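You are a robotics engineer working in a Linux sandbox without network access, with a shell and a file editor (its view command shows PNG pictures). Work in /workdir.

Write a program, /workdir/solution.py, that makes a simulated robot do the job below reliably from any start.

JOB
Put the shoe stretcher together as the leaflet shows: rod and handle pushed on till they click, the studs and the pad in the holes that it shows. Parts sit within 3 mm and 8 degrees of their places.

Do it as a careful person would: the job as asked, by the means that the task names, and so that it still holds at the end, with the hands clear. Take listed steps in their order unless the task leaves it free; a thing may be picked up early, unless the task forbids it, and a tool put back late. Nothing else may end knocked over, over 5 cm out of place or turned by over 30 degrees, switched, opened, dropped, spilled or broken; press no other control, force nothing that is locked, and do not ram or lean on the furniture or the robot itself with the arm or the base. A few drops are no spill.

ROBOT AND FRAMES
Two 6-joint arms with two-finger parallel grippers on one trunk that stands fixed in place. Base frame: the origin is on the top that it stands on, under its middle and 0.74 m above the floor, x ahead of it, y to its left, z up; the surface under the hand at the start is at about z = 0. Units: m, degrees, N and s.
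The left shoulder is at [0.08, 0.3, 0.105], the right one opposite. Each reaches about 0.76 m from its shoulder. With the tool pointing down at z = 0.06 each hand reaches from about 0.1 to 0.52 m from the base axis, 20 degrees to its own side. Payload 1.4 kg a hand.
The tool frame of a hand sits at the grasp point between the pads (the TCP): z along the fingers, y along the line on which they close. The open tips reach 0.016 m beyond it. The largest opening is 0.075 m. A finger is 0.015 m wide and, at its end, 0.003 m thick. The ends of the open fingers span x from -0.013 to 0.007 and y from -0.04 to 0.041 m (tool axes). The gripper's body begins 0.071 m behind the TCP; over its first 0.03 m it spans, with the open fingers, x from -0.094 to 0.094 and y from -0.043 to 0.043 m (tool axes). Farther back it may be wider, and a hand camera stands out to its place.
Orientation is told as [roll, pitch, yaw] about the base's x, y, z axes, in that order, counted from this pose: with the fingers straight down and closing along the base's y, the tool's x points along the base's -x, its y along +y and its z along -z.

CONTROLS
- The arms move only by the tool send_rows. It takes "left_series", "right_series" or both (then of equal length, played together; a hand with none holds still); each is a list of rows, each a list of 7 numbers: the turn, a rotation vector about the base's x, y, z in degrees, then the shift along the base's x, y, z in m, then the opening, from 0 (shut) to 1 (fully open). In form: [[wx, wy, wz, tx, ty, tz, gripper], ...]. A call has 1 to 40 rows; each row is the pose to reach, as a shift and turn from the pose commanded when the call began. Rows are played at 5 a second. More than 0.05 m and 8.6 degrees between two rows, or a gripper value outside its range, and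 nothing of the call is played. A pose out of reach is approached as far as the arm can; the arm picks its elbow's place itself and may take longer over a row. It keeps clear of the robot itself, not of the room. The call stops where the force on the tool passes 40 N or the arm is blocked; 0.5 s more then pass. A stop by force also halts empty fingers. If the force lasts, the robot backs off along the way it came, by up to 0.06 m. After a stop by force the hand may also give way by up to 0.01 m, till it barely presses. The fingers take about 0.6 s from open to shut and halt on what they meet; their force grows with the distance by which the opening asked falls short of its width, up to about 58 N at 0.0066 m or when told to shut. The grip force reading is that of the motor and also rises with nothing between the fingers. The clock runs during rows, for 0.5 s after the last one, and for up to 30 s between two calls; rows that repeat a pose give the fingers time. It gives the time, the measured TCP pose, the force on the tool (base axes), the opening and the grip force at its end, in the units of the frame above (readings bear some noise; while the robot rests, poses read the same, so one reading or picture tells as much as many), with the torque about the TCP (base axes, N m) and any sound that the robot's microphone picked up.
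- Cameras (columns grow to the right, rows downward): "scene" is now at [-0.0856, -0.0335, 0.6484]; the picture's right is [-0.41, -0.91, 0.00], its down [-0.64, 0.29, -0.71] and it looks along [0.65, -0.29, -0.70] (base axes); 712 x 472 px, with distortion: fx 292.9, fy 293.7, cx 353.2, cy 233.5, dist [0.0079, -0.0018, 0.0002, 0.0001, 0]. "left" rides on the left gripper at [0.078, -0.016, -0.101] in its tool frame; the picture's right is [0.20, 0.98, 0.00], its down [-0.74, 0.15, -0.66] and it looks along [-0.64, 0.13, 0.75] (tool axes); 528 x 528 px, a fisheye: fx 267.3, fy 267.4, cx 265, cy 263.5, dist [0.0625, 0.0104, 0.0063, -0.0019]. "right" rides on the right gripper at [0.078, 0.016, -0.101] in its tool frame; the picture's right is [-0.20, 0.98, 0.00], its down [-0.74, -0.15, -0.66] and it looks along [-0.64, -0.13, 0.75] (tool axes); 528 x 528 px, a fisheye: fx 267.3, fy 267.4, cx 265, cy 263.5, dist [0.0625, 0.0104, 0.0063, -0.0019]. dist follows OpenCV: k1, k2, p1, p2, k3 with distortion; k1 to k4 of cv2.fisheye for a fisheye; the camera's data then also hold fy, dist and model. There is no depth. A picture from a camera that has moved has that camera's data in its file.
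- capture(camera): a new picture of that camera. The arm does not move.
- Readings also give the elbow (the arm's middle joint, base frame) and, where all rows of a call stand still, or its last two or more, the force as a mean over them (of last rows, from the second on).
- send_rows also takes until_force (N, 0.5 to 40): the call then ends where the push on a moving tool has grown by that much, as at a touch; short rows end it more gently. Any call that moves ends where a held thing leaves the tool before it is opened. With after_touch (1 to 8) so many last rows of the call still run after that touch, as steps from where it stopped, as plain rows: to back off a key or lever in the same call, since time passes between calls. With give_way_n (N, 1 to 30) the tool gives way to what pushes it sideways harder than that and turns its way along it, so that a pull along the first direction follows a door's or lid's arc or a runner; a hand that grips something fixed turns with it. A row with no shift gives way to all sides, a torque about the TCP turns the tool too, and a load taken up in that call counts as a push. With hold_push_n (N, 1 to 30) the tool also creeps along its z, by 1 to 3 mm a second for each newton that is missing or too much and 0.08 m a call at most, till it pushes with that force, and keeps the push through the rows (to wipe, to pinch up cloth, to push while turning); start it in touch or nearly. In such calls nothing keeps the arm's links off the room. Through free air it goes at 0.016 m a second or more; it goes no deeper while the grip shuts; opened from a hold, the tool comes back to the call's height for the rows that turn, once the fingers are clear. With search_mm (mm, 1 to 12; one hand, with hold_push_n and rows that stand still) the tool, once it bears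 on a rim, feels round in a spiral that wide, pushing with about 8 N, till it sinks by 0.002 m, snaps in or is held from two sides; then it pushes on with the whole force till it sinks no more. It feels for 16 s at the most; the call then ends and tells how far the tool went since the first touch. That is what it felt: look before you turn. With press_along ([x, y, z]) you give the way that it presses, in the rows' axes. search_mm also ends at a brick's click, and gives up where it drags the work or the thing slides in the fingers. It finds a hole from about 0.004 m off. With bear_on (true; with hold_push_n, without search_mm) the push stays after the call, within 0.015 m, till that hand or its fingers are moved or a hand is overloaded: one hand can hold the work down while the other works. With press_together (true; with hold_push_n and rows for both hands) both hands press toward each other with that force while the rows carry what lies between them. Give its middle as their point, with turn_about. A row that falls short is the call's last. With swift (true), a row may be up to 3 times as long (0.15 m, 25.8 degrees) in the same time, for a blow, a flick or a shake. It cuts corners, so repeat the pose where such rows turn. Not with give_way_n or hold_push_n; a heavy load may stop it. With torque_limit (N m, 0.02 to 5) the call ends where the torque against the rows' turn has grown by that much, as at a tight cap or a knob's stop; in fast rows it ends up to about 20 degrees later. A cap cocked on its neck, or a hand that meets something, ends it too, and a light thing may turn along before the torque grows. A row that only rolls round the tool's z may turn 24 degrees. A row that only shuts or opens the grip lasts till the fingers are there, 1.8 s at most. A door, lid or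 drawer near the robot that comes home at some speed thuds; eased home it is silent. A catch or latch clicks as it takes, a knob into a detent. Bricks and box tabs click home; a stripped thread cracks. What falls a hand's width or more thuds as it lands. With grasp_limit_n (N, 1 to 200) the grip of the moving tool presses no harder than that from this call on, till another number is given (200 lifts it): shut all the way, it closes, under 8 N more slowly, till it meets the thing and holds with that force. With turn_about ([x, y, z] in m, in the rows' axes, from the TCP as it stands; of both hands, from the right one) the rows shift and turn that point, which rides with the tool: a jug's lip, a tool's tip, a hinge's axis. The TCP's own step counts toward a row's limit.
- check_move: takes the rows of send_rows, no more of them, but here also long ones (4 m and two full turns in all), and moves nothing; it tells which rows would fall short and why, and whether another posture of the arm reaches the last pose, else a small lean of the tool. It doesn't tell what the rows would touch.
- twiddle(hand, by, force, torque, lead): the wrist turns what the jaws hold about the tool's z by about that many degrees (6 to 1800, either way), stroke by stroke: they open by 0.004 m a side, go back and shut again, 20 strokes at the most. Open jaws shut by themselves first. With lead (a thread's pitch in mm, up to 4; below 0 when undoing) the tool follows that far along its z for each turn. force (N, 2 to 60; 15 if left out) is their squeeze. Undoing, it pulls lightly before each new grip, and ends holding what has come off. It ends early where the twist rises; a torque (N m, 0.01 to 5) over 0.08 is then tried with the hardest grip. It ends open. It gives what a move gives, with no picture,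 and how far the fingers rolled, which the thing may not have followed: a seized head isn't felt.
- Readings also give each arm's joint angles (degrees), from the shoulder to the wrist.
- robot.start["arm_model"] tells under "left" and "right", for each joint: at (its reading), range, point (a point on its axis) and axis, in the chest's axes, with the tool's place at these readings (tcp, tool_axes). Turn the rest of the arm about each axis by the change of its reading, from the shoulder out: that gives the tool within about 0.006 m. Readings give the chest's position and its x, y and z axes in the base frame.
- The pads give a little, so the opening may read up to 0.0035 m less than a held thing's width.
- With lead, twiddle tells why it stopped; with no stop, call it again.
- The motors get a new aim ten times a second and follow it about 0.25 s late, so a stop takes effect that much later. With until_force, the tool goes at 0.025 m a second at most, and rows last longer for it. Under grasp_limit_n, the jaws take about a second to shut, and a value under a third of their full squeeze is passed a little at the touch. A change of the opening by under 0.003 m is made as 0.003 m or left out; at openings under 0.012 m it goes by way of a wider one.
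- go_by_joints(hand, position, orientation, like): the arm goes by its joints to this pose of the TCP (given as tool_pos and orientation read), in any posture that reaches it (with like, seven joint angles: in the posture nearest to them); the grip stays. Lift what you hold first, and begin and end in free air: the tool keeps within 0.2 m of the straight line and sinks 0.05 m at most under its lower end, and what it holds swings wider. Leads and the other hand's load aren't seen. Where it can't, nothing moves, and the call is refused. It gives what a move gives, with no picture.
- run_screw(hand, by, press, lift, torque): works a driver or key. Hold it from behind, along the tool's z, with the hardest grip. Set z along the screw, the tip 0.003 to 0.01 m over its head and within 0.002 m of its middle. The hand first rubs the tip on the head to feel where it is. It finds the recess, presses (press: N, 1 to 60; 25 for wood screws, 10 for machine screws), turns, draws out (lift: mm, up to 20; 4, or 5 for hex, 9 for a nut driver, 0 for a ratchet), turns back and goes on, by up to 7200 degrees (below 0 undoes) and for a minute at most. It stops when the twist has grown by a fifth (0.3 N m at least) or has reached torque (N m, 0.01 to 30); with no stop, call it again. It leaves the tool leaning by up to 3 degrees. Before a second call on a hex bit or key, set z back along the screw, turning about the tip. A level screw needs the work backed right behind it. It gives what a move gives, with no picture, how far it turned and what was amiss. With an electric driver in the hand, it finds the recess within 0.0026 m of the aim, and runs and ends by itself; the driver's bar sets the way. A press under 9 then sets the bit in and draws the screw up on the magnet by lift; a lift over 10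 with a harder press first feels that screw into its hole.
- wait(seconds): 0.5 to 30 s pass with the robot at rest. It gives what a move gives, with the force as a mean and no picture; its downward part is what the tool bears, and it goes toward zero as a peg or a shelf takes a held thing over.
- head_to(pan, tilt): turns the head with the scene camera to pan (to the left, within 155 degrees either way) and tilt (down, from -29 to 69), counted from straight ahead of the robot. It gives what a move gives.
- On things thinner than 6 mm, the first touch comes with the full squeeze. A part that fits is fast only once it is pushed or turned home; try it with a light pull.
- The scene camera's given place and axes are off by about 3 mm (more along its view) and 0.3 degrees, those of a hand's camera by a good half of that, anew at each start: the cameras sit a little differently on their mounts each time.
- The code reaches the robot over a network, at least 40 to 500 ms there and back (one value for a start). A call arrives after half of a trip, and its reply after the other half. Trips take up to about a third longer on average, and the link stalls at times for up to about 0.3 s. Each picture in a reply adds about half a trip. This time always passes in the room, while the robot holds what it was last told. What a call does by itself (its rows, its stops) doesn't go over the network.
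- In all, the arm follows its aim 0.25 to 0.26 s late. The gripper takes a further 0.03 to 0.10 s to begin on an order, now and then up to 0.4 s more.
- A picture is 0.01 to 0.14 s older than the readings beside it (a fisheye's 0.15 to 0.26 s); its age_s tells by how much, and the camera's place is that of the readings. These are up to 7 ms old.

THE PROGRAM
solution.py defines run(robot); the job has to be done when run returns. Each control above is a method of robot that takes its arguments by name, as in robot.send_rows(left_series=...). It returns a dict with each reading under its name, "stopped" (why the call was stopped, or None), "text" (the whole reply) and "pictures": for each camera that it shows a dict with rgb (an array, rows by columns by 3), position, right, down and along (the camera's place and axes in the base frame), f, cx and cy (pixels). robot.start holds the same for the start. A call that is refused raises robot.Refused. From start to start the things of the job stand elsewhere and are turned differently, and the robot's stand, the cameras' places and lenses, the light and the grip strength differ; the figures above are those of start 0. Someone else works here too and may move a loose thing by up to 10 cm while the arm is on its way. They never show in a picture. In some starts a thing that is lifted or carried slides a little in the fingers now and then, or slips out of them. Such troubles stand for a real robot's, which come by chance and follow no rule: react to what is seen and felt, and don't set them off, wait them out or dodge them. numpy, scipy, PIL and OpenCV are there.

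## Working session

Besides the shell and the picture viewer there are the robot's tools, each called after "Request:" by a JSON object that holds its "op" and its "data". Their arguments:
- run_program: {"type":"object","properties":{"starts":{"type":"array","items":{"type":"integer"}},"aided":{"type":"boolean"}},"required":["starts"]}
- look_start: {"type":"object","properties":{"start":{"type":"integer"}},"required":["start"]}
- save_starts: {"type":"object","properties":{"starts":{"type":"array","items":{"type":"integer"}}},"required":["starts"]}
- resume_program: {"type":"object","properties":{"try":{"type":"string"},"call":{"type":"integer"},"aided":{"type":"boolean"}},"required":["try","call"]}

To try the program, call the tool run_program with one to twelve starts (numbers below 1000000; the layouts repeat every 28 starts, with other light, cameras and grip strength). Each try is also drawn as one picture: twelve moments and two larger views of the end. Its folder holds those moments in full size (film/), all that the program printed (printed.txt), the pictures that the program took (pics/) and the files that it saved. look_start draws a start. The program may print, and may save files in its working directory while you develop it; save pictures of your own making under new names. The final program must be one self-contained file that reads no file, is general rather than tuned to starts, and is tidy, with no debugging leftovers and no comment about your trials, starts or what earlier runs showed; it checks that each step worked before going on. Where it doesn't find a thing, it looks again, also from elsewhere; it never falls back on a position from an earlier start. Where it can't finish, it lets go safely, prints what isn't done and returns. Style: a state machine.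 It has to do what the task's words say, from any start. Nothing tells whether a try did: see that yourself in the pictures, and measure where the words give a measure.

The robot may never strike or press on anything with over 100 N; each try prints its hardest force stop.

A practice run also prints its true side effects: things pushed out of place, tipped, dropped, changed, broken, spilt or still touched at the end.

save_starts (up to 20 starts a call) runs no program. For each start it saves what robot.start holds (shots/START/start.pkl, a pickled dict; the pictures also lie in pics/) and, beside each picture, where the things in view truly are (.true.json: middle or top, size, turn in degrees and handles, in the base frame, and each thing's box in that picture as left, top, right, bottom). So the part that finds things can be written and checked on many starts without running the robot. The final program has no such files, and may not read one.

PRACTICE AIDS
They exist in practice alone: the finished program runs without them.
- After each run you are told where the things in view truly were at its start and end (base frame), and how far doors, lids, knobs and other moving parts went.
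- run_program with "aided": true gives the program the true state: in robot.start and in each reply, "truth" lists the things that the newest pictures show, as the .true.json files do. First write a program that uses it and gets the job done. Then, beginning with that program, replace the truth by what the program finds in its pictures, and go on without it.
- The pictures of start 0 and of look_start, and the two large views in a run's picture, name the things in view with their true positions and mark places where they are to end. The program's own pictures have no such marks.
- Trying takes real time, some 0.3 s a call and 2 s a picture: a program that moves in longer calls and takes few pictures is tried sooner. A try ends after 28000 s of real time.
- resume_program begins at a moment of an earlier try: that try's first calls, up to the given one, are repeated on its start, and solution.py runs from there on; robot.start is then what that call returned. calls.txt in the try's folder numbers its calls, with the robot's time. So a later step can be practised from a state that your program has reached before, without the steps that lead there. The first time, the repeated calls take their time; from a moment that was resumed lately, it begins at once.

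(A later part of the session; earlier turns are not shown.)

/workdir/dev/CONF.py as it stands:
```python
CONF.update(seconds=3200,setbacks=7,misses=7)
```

```bash
cd /workdir; sed -n 316,340p src/f_job.py; cat src/d_motion.py
```

```text
            world.place(name, "rack", pose, spread(0.7, [1, 0.5, 0.4]))
        world.fit(picture, ["board", "rack", "toe"])
        eyes.lost.add("heel")
        eyes.look("scene")
        eyes.locate_leaflet()
        for side in reversed(SIDES):
            joints = plan_view(world, side, carry(world.pose("toe"), [-0.06, 0, 0]))[1]
            if joints is not None:
                rig.travel(side, joints)
                self.look(side)
                eyes.locate_leaflet()
            self.park(side)
        eyes.look("scene")
        eyes.locate_leaflet()
        self.name = next(iter(PARTS))
        return State.CHOOSE

    def choose(self):
        """Takes up the first step of the leaflet that isn't done."""
        if self.held():
            return State.FIND if "toe" in self.eyes.lost else State.PLAN
        to_do = [name for name in PARTS if name not in self.home]
        self.name, self.leg = to_do[0] if to_do else "toe", None
        if self.eyes.lost & {"toe", "heel", self.name}:
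            return State.FIND


# ---------------------------------------------------------------- moving

OTHER = {"left": "right", "right": "left"}
JOINT_MARGIN = 2 * DEG
ROW_LENGTH, ROW_TURN = 0.035, 6.5 * DEG
TRAVEL_GAP = 0.025
WRIST_OUT = 0.09  # nearer to the first joint's axis, the tool's pose hardly tells that joint's angle
MOST_LEAN = 29 * DEG  # an arm whose joint lies farther off its aim stops as blocked
MOST_BIAS = np.array([1.5, 2, 2, 4, 4, 4]) * DEG  # a joint that rests farther off is held back by something
# A joint sticks anywhere near its aim. Shaking the aim, ever less, leaves the joint in the middle.
SHAKE = np.array([0.6, 1.5, -1.3, 1.2, 1.2, 1.2]) * DEG
FADING = [1, -0.9, 0.8, -0.7, 0.6, -0.52, 0.44, -0.36, 0.28, -0.2, 0.1, 0, 0]


class Trouble(Exception):
    """A step did not go as planned."""


class Obstacles:
    """All that an arm and its load must not touch."""

    def __init__(self, world, side, ignore=(), extra=()):
        self.world, self.side = world, side
        self.load = [(solid, world.relative(name, side)) for name in world.load(side) if name not in ignore
                     for solid in SHAPES[name] if solid.opaque]
        solids = [(solid, np.eye(4)) for solid in (TABLE, *STAND)] + list(extra)
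        solids += [(solid, pose) for name, solid, pose in world.placed_solids()
                   if solid.opaque and name not in (*ignore, side + " arm") and world.root(name) != side]
        self.planes = [solid.planes @ inverse(pose) - [0, 0, 0, solid.margin] for solid, pose in solids]
        self.probes = [carry(pose, solid.probes) for solid, pose in solids]
        self.margins = [solid.margin for solid, _ in solids]
        self.all_planes = np.vstack(self.planes)
        self.firsts = np.cumsum([0] + [len(planes) for planes in self.planes[:-1]])

    def solids_gap(self, solids, enough):
        """The least distance of the placed solids from the obstacles, or `enough`."""
        centres = np.array([[*carry(pose, solid.centre), 1] for solid, pose in solids])
        least = np.maximum.reduceat(centres @ self.all_planes.T, self.firsts, axis=1)
        least -= np.array([[solid.radius + solid.margin] for solid, _ in solids])
        result = enough
        for i, j in zip(*np.nonzero(least < enough)):
            solid, pose = solids[i]
            planes = self.planes[j] @ pose
            gap = (solid.probes @ planes[:, :3].T + planes[:, 3]).max(1).min() - solid.margin
            if gap < result + solid.radius:
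                inner = solid.clearance(carry(inverse(pose), self.probes[j])).min()
                result = min(result, gap, inner - solid.margin - self.margins[j])
        return result

    def gap(self, q, opening, enough=TRAVEL_GAP):
        """The least distance of the arm, its hand and its load from anything, or `enough`."""
        if joint_room(q).min() < JOINT_MARGIN:
            return -1.0
        hand, chain = self.world.hand_at(self.side, q), self.world.true_chain(self.side, q)
        if np.cross(chain.points[4] - chain.points[0], chain.axes[1])[2] < WRIST_OUT:
            return -1.0
        limbs = arm_solids(chain)
        solids = [(solid, hand @ pose) for solid, pose in hand_solids(self.side, opening) + self.load]
        points = np.vstack([carry(pose, solid.corners) for solid, pose in solids])
        own = min(solid.clearance(carry(inverse(pose), points)).min() for solid, pose in limbs[:2])
        return min(own + 0.01, self.solids_gap(solids + limbs[2:], enough))


def dense(side, corners, length=ROW_LENGTH, angle=ROW_TURN):
    """Joint angles along straight lines from corner to corner, in short steps; without the first corner."""
    path = []
    for start, end in zip(corners, corners[1:]):
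        tools = [Chain(side, q).tool for q in np.linspace(start, end, 7)]
        steps = max(max(np.linalg.norm(step[3:]) / length, np.linalg.norm(step[:3]) / angle)
                    for step in map(step_between, tools, tools[1:]))
        path += list(np.linspace(start, end, 2 + int(6 * steps))[1:])
    return path


def find_route(obstacles, start, goal, opening, room, dice):
    """Corners of a way that leaves all things `room`, less only near its ends; or None."""
    side = obstacles.side
    ends = [(Chain(side, q).tool[:3, 3], obstacles.gap(q, opening) - 1.5 * MM) for q in (start, goal)]

    def is_free(corners):
        path = dense(side, corners, 0.015, 5 * DEG)[:-1]
        for i in sorted(range(len(path)), key=lambda i: i % 5):
            place = Chain(side, path[i]).tool[:3, 3]
            need = min(room, *(gap + 0.2 * np.linalg.norm(place - end) for end, gap in ends))
            if obstacles.gap(path[i], opening, need) < need:
                return False
        return True

    def raised(q, angle):
        return q - angle * np.eye(6)[1]

    if is_free([start, goal]):
        return [start, goal]
    for first, last in ((3, 3), (6, 6), (12, 12), (0, 15), (15, 0), (22, 22)):
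        corners = [start, raised(start, first * DEG), raised(goal, last * DEG), goal]
        if is_free(corners):
            return corners
    reached = [[start]], [[goal]]
    for attempt in range(300):
        near, far = reached[attempt % 2], reached[1 - attempt % 2]
        way = near[dice.integers(len(near))]
        corner = way[-1] + dice.normal(0, 18 * DEG, 6) * dice.uniform(0.2, 1.3)
        corner += dice.uniform(0, 0.4) * (far[0][0] - way[-1])
        if obstacles.gap(corner, opening) >= room and is_free([way[-1], corner]):
            near.append(way + [corner])
            for rest in sorted(far, key=lambda other: len(other) + np.abs(other[-1] - corner).sum())[:2]:
                if is_free([corner, rest[-1]]):
                    corners = near[-1] + rest[::-1]
                    return corners[::-1] if attempt % 2 else corners
    return None


def lean_for(world, side, q, force, point):
    """By how much an arm that stays at q has to be aimed past it to exert `force` at `point`."""
    return world.true_chain(side, q).torques(force, point) / STIFFNESS


def bearable(q, lean):
    return np.abs(lean).max() <= MOST_LEAN and joint_room(q + lean).min() > 0


def are_apart(commands):
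    """Whether the robot takes a pair of commands: it keeps the arms apart where they are aimed, not where they are."""
    chains = {side: Chain(side, commands[side]) for side in SIDES}
    limbs = {side: arm_solids(chains[side])[2:] for side in SIDES}
    for side, chain in chains.items():
        solids = [(solid, chain.tool @ pose) for solid, pose in hand_solids(side, 0.03)] + limbs[side]
        points = np.vstack([carry(pose, solid.probes) for solid, pose in solids])
        if min(limb.clearance(carry(inverse(pose), points)).min() for limb, pose in limbs[OTHER[side]]) < 0:
            return False
    return True


class Rig:
    """The robot's controls, in terms of the world model.

    An arm's command is the sum of three sets of joint angles. aim: where it is to rest. bias: what
    makes up for its sag. lean: what makes it exert a force. width: that of a hand's load.
    """

    def __init__(self, robot):
        self.robot, self.world = robot, World(robot.start)
        self.aim, self.command = dict(self.world.joints), dict(self.world.joints)
        self.bias = {side: np.zeros(6) for side in SIDES}
        self.lean = {side: np.zeros(6) for side in SIDES}
        self.asked_opening = {side: MAX_OPENING for side in SIDES}
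        self.width = {side: 0.0 for side in SIDES}
        self.shakes = {side: 0 for side in SIDES}
        self.clicks = 0
        self.dice = np.random.default_rng(0)

    def call(self, control, **arguments):
        try:
            reply = getattr(self.robot, control)(**arguments)
        except self.robot.Refused as refusal:
            raise Trouble(f"{control} was refused: {refusal}") from None
        if "left_tool_pos" in reply:
            self.world.take_readings(reply)
        self.clicks += any(word in str(reply.get("heard")) for word in ("snap", "click"))
        return reply

    def dropper(self):
        """The hand whose fingers have shut on nothing since they took hold, or None."""
        return next((side for side in SIDES if self.width[side] and self.world.opening[side] < self.width[side] - 4.5 * MM), None)

    def rows(self, side, commands):
        start = Chain(side, self.command[side]).tool
        grip = float(np.clip(self.asked_opening[side] / MAX_OPENING, 0, 1))
        steps = [step_between(start, Chain(side, q).tool) for q in commands]
        return [[*map(float, step[:3] / DEG), *map(float, step[3:]), grip] for step in steps]

    def send(self, commands):
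        """Sends equally many joint commands to both arms, in as many calls as it takes."""
        lead = max(len(dense(side, [self.command[side], commands[side][0]])) for side in SIDES)
        commands = {side: [*np.linspace(self.command[side], way[0], lead + 1)[1:], *way[1:]] for side, way in commands.items()}
        count = 40 if max(np.ptp(way, axis=0).max() for way in commands.values()) < 50 * DEG else 22
        reply = self.call("send_rows", **{side + "_series": self.rows(side, commands[side][:count]) for side in SIDES})
        stopped, short = reply["stopped"], re.findall(r"(\w+) hand out of reach.*?row (\d+).*?short by ([\d.]+) m", reply["text"])
        before, self.command = self.command, {side: commands[side][:count][-1] for side in SIDES}
        if short:
            self.fall_short({side: [before[side], *commands[side]] for side in SIDES}, short)
        if stopped:
            self.command = dict(self.world.joints)
        # A fork that the toe block leaves also counts as a grip that is lost; that is no reason to stop.
        if short or self.dropper() or (stopped and "left the tool" not in stopped):
            for side in SIDES:
                leaning = self.lean[side].any() and not stopped
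                self.lean[side] = (self.command[side] - self.bias[side] - self.aim[side]) * leaning
                self.aim[side] = self.command[side] - self.bias[side] - self.lean[side]
            raise Trouble(stopped or ("a pose is out of reach" if short else "a part has left the fingers"))
        if stopped:
            count = int(re.search(r"row (\d+)", stopped).group(1)) - 1
        if count < len(commands["left"]):
            self.send({side: way[count:] for side, way in commands.items()})

    def fall_short(self, commands, reports):
        """Takes back the commands to where a call ended that did not reach a row. reports: (side, row, metres)."""
        row = min(int(report[1]) for report in reports)
        self.command = {side: commands[side][row] for side in SIDES}
        for side, _, metres in reports:
            start, end = commands[side][row - 1:row + 1]
            length = np.linalg.norm((Chain(side, end).tool - Chain(side, start).tool)[:3, 3])
            self.command[side] = end + (start - end) * min(float(metres) / max(length, MM), 1)

    def play(self, side, path):
        """Takes an arm's aim through a path of joint angles."""
        paths = {side: path, OTHER[side]: [self.aim[OTHER[side]]] * len(path)}
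        self.aim[side] = path[-1]
        self.send({arm: [q + self.bias[arm] + self.lean[arm] for q in paths[arm]] for arm in SIDES})

    def set_opening(self, side, opening):
        self.asked_opening[side], self.width[side] = opening, 0.0
        self.play(side, [self.aim[side]] * 5)

    def exert(self, leans, aims=()):
        """Changes the arms' leans, and with them their aims, little by little."""
        self.lean.update(leans)
        self.aim.update(aims)
        goals = {side: self.aim[side] + self.bias[side] + self.lean[side] for side in SIDES}
        count = 2 + int(max(np.abs(goals[side] - self.command[side]).max() for side in SIDES) / (2 * DEG))
        self.send({side: [*np.linspace(self.command[side], goal, count)[1:], goal] for side, goal in goals.items()})

    def relax(self, sides=SIDES):
        leaning = [side for side in sides if self.lean[side].any()]
        if leaning:
            self.exert({side: np.zeros(6) for side in leaning})
        for side in leaning:
            self.world.loosen_arm(side, 0.3)

    def joints_for(self, side, tool):
        q = self.world.joints_for(side, tool)
        if joint_room(q).min() < JOINT_MARGIN / 2:
            raise Trouble(f"the {side} hand can't reach its goal")
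        return q

    def travel(self, side, goal):
        """Goes round all things to the joint angles `goal`."""
        world, obstacles = self.world, Obstacles(self.world, side)
        opening = world.opening[side] if self.width[side] else max(world.opening[side], self.asked_opening[side])
        for room in (TRAVEL_GAP, TRAVEL_GAP / 2, TRAVEL_GAP / 5):
            corners = find_route(obstacles, world.joints[side], goal, opening, room, self.dice)
            if corners:
                self.shakes[side] = 0
                return self.play(side, dense(side, [self.aim[side]] + corners[1:], room + 0.01) + [goal] * 3)
        raise Trouble(f"no free way for the {side} hand")

    def line(self, side, tools, step):
        """The path along which the hand goes straight from its aim to one pose after the other."""
        path = []
        for start, end in zip([self.world.hand_at(side, self.aim[side]), *tools], tools):
            way = step_between(start, end)
            count = 1 + int(max(np.linalg.norm(way[:3]) / (4 * DEG), np.linalg.norm(way[3:]) / step))
            path += [self.joints_for(side, nudged(start, way * (i + 1) / count)) for i in range(count)]
        return path

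    def move(self, side, *tools, step=0.012):
        path = self.line(side, tools, step)
        self.play(side, path + path[-1:] * 2)

    def settle(self, side, tool, strength=1.0):
        """Goes straight to a pose in free air, shakes the joints into place and learns their bias."""
        path = self.line(side, [tool], 0.012)
        self.shakes[side] = 1 if len(path) > 3 else self.shakes[side] + 1
        self.play(side, path + [path[-1] + k * strength * SHAKE for k in FADING])
        change = (self.aim[side] - self.world.joints[side]) * max(1 / self.shakes[side], 0.33)
        bias = np.clip(self.bias[side] + change, -MOST_BIAS, MOST_BIAS)
        self.aim[side], self.bias[side] = self.aim[side] + self.bias[side] - bias, bias

    def glide(self, side, *tools, step=1.5 * MM, strength=0.8):
        """Goes slowly straight through poses; the shaking keeps the joints from sticking and parts from jamming."""
        path = self.line(side, tools, step)
        shaken = [q + (-1) ** (len(path) - i) * strength * SHAKE for i, q in enumerate(path)]
        self.play(side, shaken + [path[-1] + k * strength * SHAKE for k in FADING[2:]])

    def capture(self, camera):
        picture = Picture(camera, self.call("capture", camera=camera)["pictures"][camera])
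        if camera in SIDES:
            self.world.learn_mount(picture)
        if self.world.is_known("board"):
            self.world.balance(picture)
        return picture
```

```bash
cd /workdir; cat src/e_plan.py
```

```text
# ---------------------------------------------------------------- planning

HOVER = 0.06  # the hand comes straight along its fingers from this far off
LIFT = 0.025
SHORT = 4 * MM  # the fingers need room beside a stud until it is this near its seat
FORK_OPENING = 0.056
LEAST_GAP = 0.5 * MM
REGRIP_COST = 3.0
SQUEEZE = 24
RACK_WAY, HOOK_PLAY = 0.03, 8 * MM
HAND_CORNERS = box((0.09, -0.09), (-0.03, 0.03), (-0.07,))
STAGES = [(0.13, 0.03), (0.13, 0.1), (0.19, 0.02), (0.19, 0.07), (0.25, 0.05), (0.19, 0.115), (0.07, 0.11), (0.0, 0.11)]


def backed_off(tool, distance):
    return tool @ shift(0, 0, -distance)


def raised(tool, height):
    return shift(0, 0, height) @ tool


def awkwardness(world, side, tools):
    """The cost of tool poses: for a leaning hand, joints near their limits and a stretched elbow."""
    room = joint_room(world.rough_joints(side, tools))
    cost = (np.maximum(1 - room / (12 * DEG), 0) ** 2).sum(-1) + 2 * np.maximum(1 - room[..., 2] / (45 * DEG), 0)
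    cost += (np.arccos(np.clip(-tools[..., 2, 2], -1, 1)) / (55 * DEG)) ** 2 + (tools[..., 2, 1] / 0.5) ** 2
    lowest = tools[..., 2, 3] + (tools[..., 2, :3] @ HAND_CORNERS.T).min(-1)
    return np.where((room.min(-1) > JOINT_MARGIN) & (lowest > -0.01), cost, np.inf)


def tightness(obstacles, tools, opening, room=4 * MM):
    """The cost of the least gap that the hand leaves in any of the poses."""
    gap = room
    for tool in tools:
        gap = obstacles.gap(obstacles.world.joints_for(obstacles.side, tool), opening, gap)
        if gap < LEAST_GAP:
            return math.inf
    return 0.5 * (1 - gap / room)


def cheapest(costs, extra_cost):
    """The (cost, index) that is least once extra_cost(index), which is slow and never below 0, is added."""
    best = (math.inf, None)
    for index in np.argsort(costs):
        if costs[index] >= best[0]:
            break
        best = min(best, (costs[index] + extra_cost(index), index), key=lambda entry: entry[0])
    return best


def likeness(grip, other):
    """1 for grips from the same direction, fading to 0 for others."""
    return math.exp(-(np.linalg.norm(turn_between(grip.tool, other.tool)) / (20 * DEG)) ** 2)


def holding_lean(world, side, q, push):
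    """The fork's lean against a push. It presses along its fingers, so that the mat's friction takes a share."""
    force = 0.8 * push * world.pose("toe")[:3, 0] - max(10, 4 + 0.55 * push) * EZ
    return lean_for(world, side, q, force, carry(world.hand_at(side, q), TIP_LENGTH * EZ))


def plan_fork(world, side):
    """The tool's pose in the toe block's frame at which the fingers stand like a fork before its nose."""
    toe, obstacles = world.pose("toe"), Obstacles(world, side, (OTHER[side], OTHER[side] + " arm"))
    options = list(itertools.product(np.arange(-65, 66, 5) * DEG, (0, 1)))
    forks = np.array([shift(-0.139, 0, TIP_HALF_WIDTH * math.sin(abs(pitch)) - 0.020) @ turn(pitch * EY) @ FINGERS_DOWN
                      @ turn(flip * math.pi * EZ) @ shift(0, 0, -TIP_LENGTH) for pitch, flip in options])
    tools = np.stack([toe @ forks, backed_off(toe @ forks, HOVER)], axis=1)
    costs = awkwardness(world, side, tools).max(1) + [((pitch + 45 * DEG) / (22 * DEG)) ** 2 + flip for pitch, flip in options]

    def extra_cost(index):
        q = world.joints_for(side, tools[index, 0])
        return tightness(obstacles, tools[index], MAX_OPENING) + 3 * (not bearable(q, holding_lean(world, side, q, 30)))

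    index = cheapest(costs, extra_cost)[1]
    return None if index is None else forks[index]


def plan_view(world, side, point, shunned=()):
    """(cost, joint angles) for a good look at a point, from elsewhere than the `shunned` camera places."""
    outward = heading(point - SHOULDER[side])
    options = list(itertools.product(np.arange(-60, 61, 20) * DEG, np.arange(0, 61, 15) * DEG, (0.12, 0.17, 0.24, 0.32)))
    tools = np.array([backed_off(shift(point) @ turn((outward + yaw) * EZ) @ turn(-pitch * EY) @ FINGERS_DOWN, distance)
                      for yaw, pitch, distance in options])
    eyes = (tools @ world.hand_camera(side))[:, :3, 3]
    costs = awkwardness(world, side, tools) + [0.3 * yaw ** 2 + 8 * distance for yaw, _, distance in options]
    for place in shunned:
        costs += 3 * (np.linalg.norm(eyes - place, axis=1) < 0.08)
    obstacles = Obstacles(world, side)
    blinds = [entry for entry in world.placed_solids() if entry[0] in ("leaflet", OTHER[side], OTHER[side] + " arm")]

    def extra_cost(index):
        free = obstacles.gap(world.joints_for(side, tools[index]), MAX_OPENING, 0.035) >= 0.035
        return 0 if free and not world.hidden(point[None], eyes[index], blinds)[0] else math.inf

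    cost, index = cheapest(costs, extra_cost)
    return cost, None if index is None else world.joints_for(side, tools[index])


def room_to_draw(world):
    """How far the board can be slid along its length toward the robot."""
    obstacles = Obstacles(world, "left", [*world.family("board"), "right", "right arm"])
    board = [(SHAPES["board"][1], raised(world.pose("board"), 4 * MM) @ shift(-way, 0, 0)) for way in np.arange(0, 0.1, 0.005)]
    return 0.005 * max(len(list(itertools.takewhile(lambda entry: obstacles.solids_gap([entry], 3 * MM) >= 3 * MM, board))) - 1, 0)


def plan_hook(world):
    """(side, tool pose in the rack's frame) that has a hand's shut fingers just behind the rod's nearer cradle."""
    rack, obstacles = world.pose("rack"), {side: Obstacles(world, side) for side in SIDES}
    options = [(side, shift(-0.043 + HOOK_PLAY + TIP_HALF_WIDTH, -0.0093, 0.013) @ turn(pitch * EY) @ FINGERS_DOWN
                @ shift(0, 0, -TIP_LENGTH)) for side in SIDES for pitch in np.arange(-10, 21, 10) * DEG]
    tools = [rack @ np.array([tool, shift(-RACK_WAY - HOOK_PLAY, 0, HOVER) @ tool]) for _, tool in options]
    costs = np.array([awkwardness(world, side, ends).max() for (side, _), ends in zip(options, tools)])
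    index = cheapest(costs, lambda index: tightness(obstacles[options[index][0]], tools[index], 0))[1]
    return None if index is None else options[index]


def squeezing_force(board, side, squeeze, push):
    return push * board[:3, 0] + squeeze * board[:3, 1] * (1 if side == "right" else -1)


def plan_squeeze(world, distance):
    """For each hand the pose, in the board's frame, at which its shut fingers touch the board's long edge."""
    board, ways = world.pose("board"), (0, distance / 2, distance)
    options = list(itertools.product(np.arange(-0.26, 0.1, 0.02), np.arange(-40, 41, 10) * DEG))
    poses = {side: np.array([shift(x, sign * (BOARD_WIDTH / 2 + 4 * MM), TIP_HALF_WIDTH * math.sin(abs(pitch)) - 0.0075)
                             @ turn(pitch * EY) @ FINGERS_DOWN @ shift(0, 0, -TIP_LENGTH) for x, pitch in options])
             for side, sign in zip(SIDES, (1, -1))}
    tools = {side: np.stack([board @ shift(way, 0, 0) @ poses[side] for way in ways], axis=1) for side in SIDES}
    costs = sum(awkwardness(world, side, tools[side]).max(1) for side in SIDES) + [3 * abs(x) for x, _ in options]
    obstacles = {side: Obstacles(world, side, ["board", OTHER[side], OTHER[side] + " arm"]) for side in SIDES}

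    def extra_cost(index):
        cost = 0
        for side in SIDES:
            ends = tools[side][index]
            cost += tightness(obstacles[side], [raised(tool, height) for tool in ends for height in (0.004, HOVER)], 0)
            for tool in ends:
                q, force = world.joints_for(side, tool), squeezing_force(board, side, SQUEEZE, 10 * np.sign(distance))
                cost += 2 * (not bearable(q, lean_for(world, side, q, force, carry(tool, TIP_LENGTH * EZ))))
        return cost

    index = cheapest(costs, extra_cost)[1]
    return None if index is None else {side: poses[side][index] for side in SIDES}


class Leg:
    """One carry of a part: the hand, the grip, the twin that is gripped, and where the part goes.

    goal: its pose on the mat in the board's frame or, if it `mounts`, its twin at the seat.
    fork: where the other hand has to stand meanwhile, or None.
    """

    def __init__(self, side, grip, twin, goal, mounts, fork):
        self.side, self.grip, self.twin, self.goal, self.mounts, self.fork = side, grip, twin, goal, mounts, fork


class Table:
    """The costs of holding a part in each of some poses, by each hand and grip.

    They begin as lower bounds; the slow check for room is made only where it matters.
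    """

    def __init__(self, world, poses, holds, sweep, extra_cost):
        self.poses, self.holds, self.sweep, self.extra_cost = np.array(poses), holds, sweep, extra_cost
        grips = np.array([grip.tool for _, grip in holds])
        self.costs = np.full((len(poses), len(holds)), np.inf)
        self.checked = np.zeros(self.costs.shape, bool)
        for side in SIDES:
            own = np.array([hand == side for hand, _ in holds])
            for row, pose in zip(self.costs, self.poses):
                row[own] = np.max([awkwardness(world, side, tools) for tools in sweep(pose @ grips[own])], axis=0)

    def check(self, place, hold):
        """Makes a cost exact; tells whether it was so already."""
        if self.checked[place, hold]:
            return True
        side, grip = self.holds[hold]
        self.costs[place, hold] += self.extra_cost(side, grip, self.sweep(self.poses[place] @ grip.tool))
        self.checked[place, hold] = True
        return False


class Planner:
    """Finds the cheapest way of a part to its seat, with stops on the mat to take it anew if need be.

    held: the (side, grip) that has the part already. failed: the (side, grip) that are to be avoided.
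    """

    def __init__(self, world, name, engaged=False, held=None, failed=()):
        self.world, self.name, self.part = world, name, PARTS[name]
        self.forks = {side: plan_fork(world, OTHER[side]) if self.part.on_rod else None for side in SIDES}
        self.obstacles = {side: Obstacles(world, side, (name, OTHER[side], OTHER[side] + " arm"), self.holder_solids(side))
                          for side in SIDES}
        self.seat = world.pose("toe") @ self.part.seat
        self.holds = list(itertools.product(SIDES, self.part.grips)) + [held] * (held is not None)
        self.efforts = np.array([grip.cost + sum(likeness(grip, other) for hand, other in failed if hand == side)
                                 for side, grip in self.holds])
        self.mount = Table(world, [self.seat @ twin for twin in self.part.twins], self.holds, self.mount_sweep, self.mount_cost)
        self.mount.costs[:, [not grip.mounts or (self.part.on_rod and self.forks[side] is None)
                             for side, grip in self.holds]] = np.inf
        self.pick = self.mount if engaged else self.top_table([world.pose(name) @ twin for twin in self.part.twins])
        if held:
            self.pick.costs[:], self.pick.checked[:] = np.inf, True
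            self.pick.costs[0, -1] = 0
        self.stage = None

    def holder_solids(self, side):
        if self.forks[side] is None:
            return []
        tool = self.world.pose("toe") @ self.forks[side]
        chain = self.world.true_chain(OTHER[side], self.world.joints_for(OTHER[side], tool))
        return [(solid, tool @ pose) for solid, pose in hand_solids(OTHER[side], FORK_OPENING)] + arm_solids(chain)

    def top_table(self, poses):
        return Table(self.world, poses, self.holds, lambda tool: [tool, raised(tool, LIFT), backed_off(tool, HOVER)],
                     lambda side, grip, tools: tightness(self.obstacles[side], tools, grip.opening(0.016)))

    def mount_sweep(self, tool):
        axis = self.seat[:3, 0]
        return [shift(axis * SHORT * (not self.part.on_rod)) @ tool, shift(axis * (self.part.entry + 0.012)) @ tool,
                backed_off(tool, 0.04)]

    def mount_cost(self, side, grip, tools):
        """Besides room, a mount needs a posture in which most of the part's push can be given."""
        world, other, q = self.world, OTHER[side], self.world.joints_for(side, tools[0])
        lean = lean_for(world, side, q, -self.seat[:3, 0], self.seat[:3, 3])

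        def can_push(share):
            force = share * self.part.push
            if not (self.part.clicks and bearable(q, force * lean)):
                return bearable(q, force * lean)
            fork = world.joints_for(other, world.pose("toe") @ self.forks[side])
            return are_apart({side: q + force * lean, other: fork + holding_lean(world, other, fork, force)})

        share = max(itertools.takewhile(can_push, (0.25, 0.5, 0.7, 0.8, 0.9, 1)), default=0)
        return 8 * (1 - share) + tightness(self.obstacles[side], tools, grip.opening(0.008)) if share > 0.5 else math.inf

    def stages(self, rests):
        """The Table of the poses on the mat in which the part has room."""
        poses = [self.world.pose("board") @ shift(*place, 0) @ turn(yaw * DEG * EZ) @ rest
                 for place in STAGES for yaw in range(0, 360, 15) for rest in rests]
        gaps = [self.obstacles["left"].solids_gap(part_solids(self.name, raised(pose, 7 * MM)), 6 * MM) for pose in poses]
        return self.top_table([pose for pose, gap in zip(poses, gaps) if gap >= 6 * MM])

    def chain(self, stops):
        """The cheapest way with so many stops, by the present costs: (cost, [(table, place, hold), ...])."""
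        onward = [self.mount.costs.min(0) + self.efforts]
        for _ in range(stops):
            resting = (self.stage.costs + onward[-1]).min(1, keepdims=True) + REGRIP_COST
            onward.append((self.stage.costs + resting).min(0) + self.efforts)
        totals = self.pick.costs + onward.pop()
        place, hold = np.unravel_index(totals.argmin(), totals.shape)
        entries = [(self.pick, place, hold)]
        while onward:
            leaving = self.stage.costs + onward.pop()
            place = (self.stage.costs[:, hold] + leaving.min(1)).argmin()
            entries += [(self.stage, place, hold), (self.stage, place, leaving[place].argmin())]
            hold = entries[-1][2]
        return totals.min(), entries + [(self.mount, self.mount.costs[:, hold].argmin(), hold)]

    def first_leg(self):
        """The first Leg of the cheapest way, or None."""
        self.cost, self.entries = math.inf, None
        for stops in range(1 if self.pick is self.mount else 4):
            if self.cost < (stops + 0.5) * REGRIP_COST:
                break
            if stops == 1:
                self.stage = self.stages(self.part.rests[:1 if is_usual(self.name, self.world.pose(self.name)) else None])
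            while True:
                cost, entries = self.chain(stops)
                if cost >= self.cost:
                    break
                if all([table.check(place, hold) for table, place, hold in entries]):
                    self.cost, self.entries = cost, entries
        if self.entries is None:
            return None
        (_, twin, hold), (table, place, _) = self.entries[:2]
        mounts = table is self.mount
        goal = self.part.twins[place] if mounts else inverse(self.world.pose("board")) @ table.poses[place]
        side, grip = self.holds[hold]
        return Leg(side, grip, self.part.twins[twin], goal, mounts, self.forks[side] if mounts else None)

    def last_leg(self):
        """The Leg that sets a held part down on the mat with the side up that is up now, or None."""
        table = self.stages([lying(self.name, shift(-self.world.pose(self.name)[:3, 3]) @ self.world.pose(self.name))])
        while np.isfinite(table.costs[:, -1].min()):
            place = table.costs[:, -1].argmin()
            if table.check(place, -1):
                return Leg(*self.holds[-1], np.eye(4), inverse(self.world.pose("board")) @ table.poses[place], False, None)
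        return None
```

```bash
cd /workdir; cat dev/hooks.py; cat dev/L.sh; cat dev/S.sh
```

```text
# ---- dev hooks
import pickle, time, os, sys, traceback
np.set_printoptions(suppress=True, linewidth=200, precision=1)
DEV = dict(n=0, calls=0, truth=[], save=True, t0=time.time(), stop=None)
CONF = {}
if os.path.exists('/workdir/dev/CONF.py'): exec(open('/workdir/dev/CONF.py').read())
TRUE_NAME = dict(toe='toe block', heel='heel block', rod='stretcher rod', spacer='spacer', handle='handle', pad='instep pad', stud1='stud', stud2='stud', stud3='stud', rack='rack')
CENTRE = dict(toe=(-.076, 0, -.002), heel=(.0273, 0, -.001), rod=(.0715, 0, 0), spacer=(.02, 0, 0), handle=(.0165, 0, 0), pad=(-.0005, 0, 0), stud1=(-.001, 0, 0), stud2=(-.001, 0, 0), stud3=(-.001, 0, 0), rack=(0, 0, .012))
def true_thing(w, name):
    c = carry(w.pose(name), CENTRE[name])
    t = [x for x in DEV['truth'] if TRUE_NAME[name] in x['name']]
    return c, (min(t, key=lambda x: np.linalg.norm(np.array(x['centre']) - c)) if t else None)
def truth_err(w, name):
    if not w.is_known(name): return ''
    c, t = true_thing(w, name)
    if t is None: return ''
    return 'err%s' % ((c - t['centre']) @ w.pose('toe')[:3, :3] * 1e3)
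def overlay(w, pic, k=2):
    im = cv2.resize(np.ascontiguousarray(pic.raw[..., ::-1].astype(np.uint8)), None, fx=k, fy=k, interpolation=cv2.INTER_CUBIC)
    cam = w.camera_pose(pic)
    for o in w.outlines(pic, [b.name for b in w.known()] + ['left', 'right']):
        off, sure = w.measure(pic, o, np.zeros((len(o.points), len(w.cov))), 2.5)
        for p, a, s in zip(pic.pixels(carry(inverse(cam), o.points)), off, sure):
            cv2.circle(im, tuple(int(round(v * k + (k - 1) / 2)) for v in p), 1 if k > 1 else 0, (0, 255, 0) if s > 0 and abs(a) < 1 else (0, 255, 255) if s > 0 else (255, 128, 0) if s < 0 else (0, 0, 255), -1)
    return im[::-1, ::-1] if pic.fisheye else im
class Spy:
    def __init__(s, robot):
        s.r = robot; s.start = robot.start; s.Refused = robot.Refused
        DEV['truth'] = robot.start.get('truth', [])
    def __getattr__(s, name):
        def f(**k):
            DEV['calls'] += 1
            r = getattr(s.r, name)(**k)
            if r.get('truth'): DEV['truth'] = r['truth']
            if name != 'capture':
                DEV['reply'] = r
                odd = [l for l in r['text'].splitlines() if not l.startswith(('stops so far', 'clock', 'left_', 'right_', 'chest', 'head', 'truth', 'left joints allow', 'right joints allow'))]
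                if odd: print('   [%d] %s !! %s' % (DEV['calls'], name, ' | '.join(odd)[:300]))
            else: DEV['last_capture'] = r
            return r
        return f
def dump_look(eyes, before, tag=''):
    w = eyes.world; job = DEV['job']
    DEV['n'] += 1
    extra = ''
    if job.name in PARTS and w.is_known(job.name):
        name = job.name
        extra = '| %s %s toe %s' % (name, truth_err(w, name), truth_err(w, 'toe'))
        if job.leg is not None and np.linalg.norm(job.off_seat(name)[1:]) < .03 and job.off_seat(name)[0] < PARTS[name].entry + .04:
            rel = inverse(job.seat_pose(name)) @ w.pose(name)
            extra += ' off%s tilt%s toe@%s %.1f bias%s' % (rel[:3, 3] / MM, rel[1:3, 0] / DEG, w.relative('toe', 'board')[:2, 3] / MM, heading(w.relative('toe', 'board')[:3, 0]) / DEG, job.rig.bias[job.leg.side] / DEG)
        elif job.leg is not None and w.root(name) is None:
            extra += ' miss%s' % (carry(inverse(w.pose(name) @ job.leg.grip.tool), w.pose(job.leg.side)[:3, 3]) / MM)
    print(' '.join((' '.join(['%s%d [%d] %s' % (tag, DEV['n'], DEV['calls'], eyes.picture.camera[0]), ' '.join('%s %.2f/%d' % (n, v.share, v.telling) for n, v in eyes.matches.items() if v.telling > 9 and (v.share < .75 or n == job.name)), 'LOST%s' % sorted(eyes.lost) if eyes.lost else '', extra])).split()).join(['  ', '']).replace('[ ', '['))
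    if DEV['save']:
        cv2.imwrite('o%03d.jpg' % DEV['n'], overlay(w, eyes.picture), [1, 85])
        pickle.dump(dict(before=before, after=w.snapshot(), joints=dict(w.joints), mount=w.mount, camera=eyes.picture.camera, reply=DEV['last_capture'], lost=set(eyes.lost), name=job.name), open('p%03d.pkl' % DEV['n'], 'wb'))
def state_before(w):
    return pickle.dumps((w.snapshot(), dict(w.joints), dict(w.opening), dict(w.colours)))
_look = Eyes.look
def look(self, camera, *a, **k):
    before = state_before(self.world)
    r = _look(self, camera, *a, **k)
    dump_look(self, before, 'look ' if r else 'BADlook ')
    return r
Eyes.look = look
_search = Eyes.search
def search(self, name):
    before = state_before(self.world)
    r = _search(self, name)
    dump_look(self, before, 'search %s %s %s ' % (name, r, truth_err(self.world, name)))
    return r
Eyes.search = search
_locate = Eyes.locate_leaflet
def locate(self):
    _locate(self)
    t = [x for x in DEV['truth'] if 'leaflet' in x['name']]; P = self.world.pose('leaflet')
    if t: print('   leaflet off', (P[:2, 3] - t[0]['centre'][:2]) @ P[:2, :2] / MM, '%.0f' % ((heading(P[:3, 0]) / DEG - t[0]['yaw'] + 180) % 360 - 180))
Eyes.locate_leaflet = locate
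_follow = Eyes.follow
def follow(self, name, prior, *a):
    old = self.world.bodies[name].local
    r = _follow(self, name, prior, *a)
    if r is not prior: print('   followed', name, step_between(old, self.world.bodies[name].local) / ([DEG] * 3 + [MM] * 3))
    return r
Eyes.follow = follow
_exert = Rig.exert
def exert(self, leans, aims=()):
    w = self.world; t0 = {s: w.pose(s) for s in leans}
    _exert(self, leans, aims)
    R = DEV['job'].seat_pose(DEV['job'].name)[:3, :3] if not aims and DEV['job'].name in PARTS else w.pose('board')[:3, :3]
    if aims: print('   tips z', *[carry(w.pose(s), TIP_LENGTH * EZ)[2].round(4) for s in SIDES], end='')
    print('   exert', *[x for s in leans for x in (s[0], '%.0fdeg' % (np.abs(leans[s]).max() / DEG), (w.pose(s)[:3, 3] - t0[s][:3, 3]) @ R / MM, 'F', np.array(DEV['reply'][s + '_ft_force']) @ R)])
Rig.exert = exert
_first = Planner.first_leg
def first_leg(self):
    leg = _first(self); w = self.world
    print('   plan cost %.1f' % self.cost)
    for tb, pl, h in self.entries or []:
        side, g = self.holds[h]; rel = inverse(w.pose('board')) @ tb.poses[pl]; tool = tb.poses[pl] @ g.tool
        print('     ', side, 'c %.1f g %.1f' % (tb.costs[pl, h], g.cost), g.point / MM, 'tilt %.0f' % (math.acos(-tool[2, 2]) / DEG), 'q', np.round(w.joints_for(side, tool) / DEG).astype(int), 'at', rel[:2, 3] / MM, 'yaw %.0f' % (heading(rel[:3, 0]) / DEG))
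    return leg
Planner.first_leg = first_leg
_step = Job.step
def step(self, state):
    DEV['job'] = self
    checkpoint(self, state)
    print('%s %s [call %d, %.0f s, clock %.0f]' % (state.name, self.name, DEV['calls'], time.time() - DEV['t0'], DEV.get('reply', {}).get('clock', 0)), flush=True)
    if time.time() - DEV['t0'] > CONF.get('seconds', 2400) or sum(self.setbacks.values()) > CONF.get('setbacks', 4) or self.misses > CONF.get('misses', 6) or CONF.get('stop', lambda j, s: 0)(self, state):
        print('DEV STOP'); return State.DONE
    n = sum(self.setbacks.values())
    r = _step(self, state)
    if sum(self.setbacks.values()) > n: print('  TROUBLE', self.problem)
    if state in (State.DRAW_BOARD, State.RETURN_BOARD): print('   drawn %.0f' % (self.drawn / MM), [(x['centre'], x['yaw']) for x in DEV['truth'] if 'board' in x['name']], self.world.pose('board')[:2, 3] / MM)
    if state is State.INSPECT: print('   final', {n: self.off_seat(n).round(4).tolist() for n in PARTS})
    if state is State.TAKE and self.leg: print('   closed %.1f for %.1f' % (self.world.opening[self.leg.side] / MM, self.leg.grip.width / MM))
    return r
Job.step = step
def checkpoint(job, st):
    w = job.world
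    own = {k: v for k, v in job.__dict__.items() if k not in ('rig', 'world', 'eyes', 'leg', 'failed')}
    leg = job.leg and dict(job.leg.__dict__, grip=job.leg.grip.__dict__)
    state = dict(snap=w.snapshot(), world={k: v for k, v in w.__dict__.items() if k not in ('bodies', 'errors', 'cov')}, rig={k: v for k, v in job.rig.__dict__.items() if k not in ('robot', 'world')},
                 job=own, leg=leg, lost=job.eyes.lost, calls=DEV['calls'], n=DEV['n'], state=st.name)
    pickle.dump(state, open('ck%03d_%s.pkl' % (DEV['calls'], st.name), 'wb'))
def restored(robot, path):
    state = pickle.load(open(path, 'rb'))
    first = pickle.load(open('/workdir/shots/0/start.pkl', 'rb'))
    spy = Spy(robot); spy.start = first
    job = Job(spy); w = job.world
    w.restore(state['snap']); w.__dict__.update(state['world'])
    job.rig.__dict__.update(state['rig'])
    if 'command' not in state['rig']: job.rig.command = {s: job.rig.aim[s] + job.rig.lean[s] for s in SIDES}
    job.__dict__.update(state['job']); job.eyes.lost = state['lost']
    if state['leg']:
        job.leg = Leg.__new__(Leg); job.leg.__dict__.update(state['leg'])
        job.leg.grip = Grip.__new__(Grip); job.leg.grip.__dict__.update(state['leg']['grip'])
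    DEV.update(calls=state['calls'], n=state['n'], job=job)
    return job, State[state['state']]
def run(robot):
    if os.path.exists('/workdir/dev/RESUME') and robot.start.get('clock', 1) > 0:
        job, state = restored(robot, open('/workdir/dev/RESUME').read().strip())
    else:
        job, state = Job(Spy(robot)), State.SURVEY
    if 'main' in CONF: return CONF['main'](job, state)
    while state is not State.DONE:
        state = job.step(state)
#!/bin/bash
# L.sh run start [from to]: short log
f=$(printf "/workdir/runs/%03d_start%s/printed.txt" $1 $2)
sed -e 's/ bias\[.*//' -e 's/toe err\[[^]]*\]//' -e 's/ toe@.*//' $f | cut -c1-170 | sed -n "${3:-1},${4:-\$}p"
#!/bin/bash
# S.sh run: troubles and outcome of each start
for d in $(printf "/workdir/runs/%03d_start*" $1); do echo "== $(basename $d)"; grep -nE 'TROUBLE|!!|followed|BADlook|search|Not done|put together|DEV STOP|Error|Traceback' $d/printed.txt | grep -v 'heard: snap$' | sed -e 's/ bias\[.*//' -e 's/toe err\[[^]]*\]//' -e 's/ toe@.*//' | cut -c1-${2:-130} | head -${3:-14}; grep -E '^[A-Z_]+ ' $d/printed.txt | awk '$1=="ENGAGE"{e[$2]++} $1=="PUT_DOWN"{p[$2]++} {last=$0} END{for(k in e) if(e[k]>1) printf "%s engages %d; ",k,e[k]; for(k in p) printf "%s staged %d; ",k,p[k]; print last}'; done
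```

```bash
cd /workdir; dev/L.sh 27 25 185 260 | cut -c1-260
```

```text
   plan cost 9.7
      right c 1.3 g 0.5 [25.8  0.   0. ] tilt 50 q [31 55 54 28 24 23] at [195.4 -74.3] yaw -0
      right c 1.2 g 0.5 [25.8  0.   0. ] tilt 50 q [ 45  52  65  18 -10  -8] at [61.8 95.9] yaw 60
      left c 0.6 g 0.5 [25.8  0.   0. ] tilt 30 q [-25  39  75  66 -32 -83] at [61.8 95.9] yaw 60
      left c 2.7 g 0.5 [25.8  0.   0. ] tilt 30 q [-31  26  93  37 -18 -28] at [30.5 48.9] yaw 2
MAKE_ROOM handle [call 224, 871 s, clock 553]
TAKE handle [call 224, 871 s, clock 553]
  look 84 [227] r handle 1.00/82 | handle err[9.3 -1.6 -0.1]  miss[-3.5 -3.6 -62.3]
  look 85 [229] r board 0.66/110 handle 0.97/87 | handle err[9.1 -1.7 -0.1]  miss[2.1 1.4 -33.3]
  look 86 [231] r board 0.64/108 handle 0.92/98 | handle err[9. -1.6 -0.1]  miss[-5. -1.1 -21.3]
  look 87 [233] r handle 0.79/101 | handle err[9. -1.6 -0.1]  miss[-3.7 1.9 -3.5]
  look 88 [235] r handle 0.70/103 | handle err[9. -1.6 -0.1]  miss[1.2 -0.1 0.9]
  look 89 [238] r board 0.52/133 handle 0.87/85 | handle err[8.6 -1.7 -0.7] 
   closed 52.9 for 53.6
PLAN handle [call 238, 896 s, clock 582]
   plan cost inf
  TROUBLE the handle is out of reach
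RECOVER handle [call 241, 908 s, clock 594]
CHOOSE handle [call 241, 908 s, clock 594]
FIND handle [call 241, 908 s, clock 594]
  look 90 [242] s LOST['handle'] | handle err[7.7 -1. -1.2] 
  look 91 [244] r handle 0.32/60 LOST['handle'] | handle err[7.7 -1. -1. ] 
  search handle True err[32.5 4.1 -8.6] 92 [244] r handle 0.32/60 | handle err[32.5 4.1 -8.6] 
CHOOSE handle [call 244, 914 s, clock 598]
PLAN handle [call 244, 914 s, clock 598]
   plan cost 11.1
      right c 2.6 g 0.5 [25.8  0.   0. ] tilt 50 q [30 66 36 35 24 22] at [220.8 -66.7] yaw 0
      right c 1.2 g 0.5 [25.8  0.   0. ] tilt 50 q [ 45  51  65  17 -10  -8] at [61.8 95.9] yaw 60
      left c 0.6 g 0.5 [25.8  0.   0. ] tilt 30 q [-25  39  75  66 -32 -83] at [61.8 95.9] yaw 60
      left c 2.7 g 0.5 [25.8  0.   0. ] tilt 30 q [-31  26  93  37 -18 -28] at [30.1 48.8] yaw 2
MAKE_ROOM handle [call 244, 914 s, clock 598]
TAKE handle [call 244, 914 s, clock 598]
  look 93 [247] r handle 0.28/40 LOST['handle'] | handle err[32.6 4.1 -8.4]  miss[-3.5 -4.1 -63.8]
  TROUBLE the handle is not where it was
   closed 72.0 for 53.6
RECOVER handle [call 247, 919 s, clock 604]
CHOOSE handle [call 247, 919 s, clock 604]
FIND handle [call 247, 919 s, clock 604]
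  look 94 [248] s LOST['handle'] | handle err[32.6 4.1 -8.4] 
  look 95 [250] r handle 0.23/40 LOST['handle'] | handle err[32.6 3.9 -8.4] 
  search handle True err[27.8 2.1 -8.4] 96 [250] r handle 0.23/40 | handle err[27.8 2.1 -8.4] 
CHOOSE handle [call 250, 924 s, clock 609]
PLAN handle [call 250, 924 s, clock 609]
   plan cost 10.6
      right c 2.1 g 0.5 [25.8  0.   0. ] tilt 51 q [30 62 43 31 24 22] at [216.  -68.9] yaw 0
      right c 1.2 g 0.5 [25.8  0.   0. ] tilt 50 q [ 45  51  65  17 -10  -8] at [61.8 95.9] yaw 60
      left c 0.6 g 0.5 [25.8  0.   0. ] tilt 30 q [-25  39  75  66 -32 -83] at [61.8 95.9] yaw 60
      left c 2.7 g 0.5 [25.8  0.   0. ] tilt 30 q [-31  26  93  37 -18 -28] at [30.  48.7] yaw 2
MAKE_ROOM handle [call 250, 925 s, clock 609]
TAKE handle [call 250, 925 s, clock 609]
  look 97 [253] r handle 0.25/44 LOST['handle'] | handle err[26.8 1.7 -7.6]  miss[-4.3 -1.4 -61.4]
  TROUBLE the handle is not where it was
   closed 72.0 for 53.6
RECOVER handle [call 253, 929 s, clock 615]
CHOOSE handle [call 253, 929 s, clock 615]
FIND handle [call 253, 929 s, clock 615]
  look 98 [254] s LOST['handle'] | handle err[26.9 1.7 -7.6] 
  look 99 [256] r handle 0.78/45 LOST['handle'] | handle err[26.8 1.5 -7.6] 
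  search handle True err[28.2 2.6 -8.5] 100 [256] r handle 0.78/45 | handle err[28.2 2.6 -8.5] 
CHOOSE handle [call 256, 935 s, clock 619]
PLAN handle [call 256, 935 s, clock 619]
   plan cost 10.8
      right c 2.4 g 0.5 [25.8  0.   0. ] tilt 51 q [31 64 39 34 25 23] at [216.3 -67.9] yaw -1
      right c 1.2 g 0.5 [25.8  0.   0. ] tilt 50 q [ 45  51  65  18 -10  -8] at [61.8 95.9] yaw 60
      left c 0.6 g 0.5 [25.8  0.   0. ] tilt 30 q [-25  39  75  66 -32 -83] at [61.8 95.9] yaw 60
      left c 2.7 g 0.5 [25.8  0.   0. ] tilt 30 q [-31  26  93  37 -18 -28] at [29.8 48.7] yaw 2
MAKE_ROOM handle [call 256, 935 s, clock 619]
TAKE handle [call 256, 935 s, clock 619]
  look 101 [259] r handle 0.18/35 LOST['handle'] | handle err[28. 2.5 -8.2]  miss[-2.5 -4. -62.4]
  TROUBLE the handle is not where it was
   closed 72.0 for 53.6
RECOVER handle [call 259, 940 s, clock 626]
CHOOSE handle [call 259, 940 s, clock 626]
FIND handle [call 259, 940 s, clock 626]
  look 102 [260] s LOST['handle'] | handle err[28. 2.4 -8.2] 
  look 103 [262] r handle 0.83/42 | handle err[28. 2.4 -8.2] 
```

```bash
cd /workdir; sed -n 165,201p runs/027_start25/printed.txt | cut -c1-220; cat dev/ck.py; ls runs/027_start25 | grep '^ck2[0-4]'
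```

```text
ENGAGE heel [call 190, 740 s, clock 458]
  look 75 [192] l heel 1.00/94 | heel err[8.6 -1.6 0.6] toe err[9.3 -0.8 0. ] off[66.1 -0.2 0.3] tilt[-0.3 0.7] toe@[-72.8 43.6] 1.1 bias[0. -0.3 0.9 -0.6 0.1 0.2]
SEAT heel [call 192, 751 s, clock 464]
  look 76 [194] l heel 1.00/93 rod 0.56/54 spacer 0.73/48 | heel err[8.3 -1.8 0.7] toe err[8.7 -1. 0. ] off[35.4 0.3 0.4] tilt[-0.2 0.7] toe@[-73.3 44. ] 1.5 bias[0. -0.3 0.9 -0.6 0.1 0.2]
   followed heel [-0.3  0.7  0.2 -3.2 -0.2  1.2]
  look 77 [196] l heel 0.99/116 spacer 0.67/27 | heel err[8.5 -1.5 0.9] toe err[9. -1.2 0. ] off[4.2 -0.4 0.2] tilt[-0.6 1.4] toe@[-73. 44.5] 2.0 bias[0. -0.3 0.9 -0.6 0.1 0.2]
   exert l 10deg [-9.2  1.2  0.6] F [ 8.2 -1.1  1.8] r 3deg [2.9 0.8 0.1] F [-6.4 -2.3  6.1]
   exert l 0deg [ 4.4 -0.  -0.2] F [0.  0.2 1.2] r 0deg [-2.  -0.1  1.6] F [-0.6 -2.  -1.1]
  look 78 [199] l heel 0.98/106 spacer 0.61/31 | heel err[8.5 -2. 0.1] toe err[9.5 -2.1 0. ] off[-0.2 -0.9 1.1] tilt[-1.1 0.1] toe@[-73.5 45.3] 2.4 bias[0. -0.3 0.9 -0.6 0.1 0.2]
LET_GO heel [call 199, 787 s, clock 482]
CHECK heel [call 201, 794 s, clock 487]
  look 79 [202] l heel 0.98/116 rod 0.40/15 spacer 0.47/14 | heel err[9.1 -1.7 0. ] toe err[9.2 -1.8 0. ] off[0.6 -0.3 0. ] tilt[-0.1 0. ] toe@[-73.8 45.1] 2.0 bias[0. -0.3 0.9 -0.6 0.1 0.2]
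CHOOSE heel [call 202, 795 s, clock 487]
DRAW_RACK handle [call 202, 795 s, clock 487]
  look 80 [212] r | handle err[9.3 -1.7 -0. ] toe err[9.5 -2.9 0. ]
  look 81 [214] r | handle err[9.2 -1.7 -0. ] toe err[9.5 -2.6 0. ]
  look 82 [222] r handle 1.00/39 | handle err[8.2 -1.5 -0. ] toe err[9.6 -2.7 0. ]
  look 83 [224] r handle 1.00/61 | handle err[9.3 -1.9 -0.1] toe err[9.9 -2.8 0. ]
CHOOSE handle [call 224, 870 s, clock 553]
PLAN handle [call 224, 870 s, clock 553]
   plan cost 9.7
      right c 1.3 g 0.5 [25.8  0.   0. ] tilt 50 q [31 55 54 28 24 23] at [195.4 -74.3] yaw -0
      right c 1.2 g 0.5 [25.8  0.   0. ] tilt 50 q [ 45  52  65  18 -10  -8] at [61.8 95.9] yaw 60
      left c 0.6 g 0.5 [25.8  0.   0. ] tilt 30 q [-25  39  75  66 -32 -83] at [61.8 95.9] yaw 60
      left c 2.7 g 0.5 [25.8  0.   0. ] tilt 30 q [-31  26  93  37 -18 -28] at [30.5 48.9] yaw 2
MAKE_ROOM handle [call 224, 871 s, clock 553]
TAKE handle [call 224, 871 s, clock 553]
  look 84 [227] r handle 1.00/82 | handle err[9.3 -1.6 -0.1] toe err[9.9 -2.6 0. ] miss[-3.5 -3.6 -62.3]
  look 85 [229] r board 0.66/110 handle 0.97/87 | handle err[9.1 -1.7 -0.1] toe err[9.8 -2.7 0. ] miss[2.1 1.4 -33.3]
  look 86 [231] r board 0.64/108 handle 0.92/98 | handle err[9. -1.6 -0.1] toe err[9.8 -2.7 0. ] miss[-5. -1.1 -21.3]
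  look 87 [233] r handle 0.79/101 | handle err[9. -1.6 -0.1] toe err[9.8 -2.7 0. ] miss[-3.7 1.9 -3.5]
  look 88 [235] r handle 0.70/103 | handle err[9. -1.6 -0.1] toe err[9.8 -2.7 0. ] miss[1.2 -0.1 0.9]
  look 89 [238] r board 0.52/133 handle 0.87/85 | handle err[8.6 -1.7 -0.7] toe err[9.8 -2.6 0. ]
   closed 52.9 for 53.6
PLAN handle [call 238, 896 s, clock 582]
   plan cost inf
  TROUBLE the handle is out of reach
exec(open('/workdir/dev/load.py').read())
exec(open('/workdir/dev/hooks.py').read())
class Dummy:
    start={};Refused=Exception
def job_at(run,name):
    f=sorted(glob.glob(rundir(run)+'/ck%s*.pkl'%name))[-1]
    return restored(Dummy(),f)
ck201_CHECK.pkl
ck202_CHOOSE.pkl
ck202_DRAW_RACK.pkl
ck224_CHOOSE.pkl
ck224_MAKE_ROOM.pkl
ck224_PLAN.pkl
ck224_TAKE.pkl
ck238_PLAN.pkl
ck241_CHOOSE.pkl
ck241_FIND.pkl
ck241_RECOVER.pkl
ck244_CHOOSE.pkl
ck244_MAKE_ROOM.pkl
ck244_PLAN.pkl
ck244_TAKE.pkl
ck247_CHOOSE.pkl
ck247_FIND.pkl
ck247_RECOVER.pkl
```

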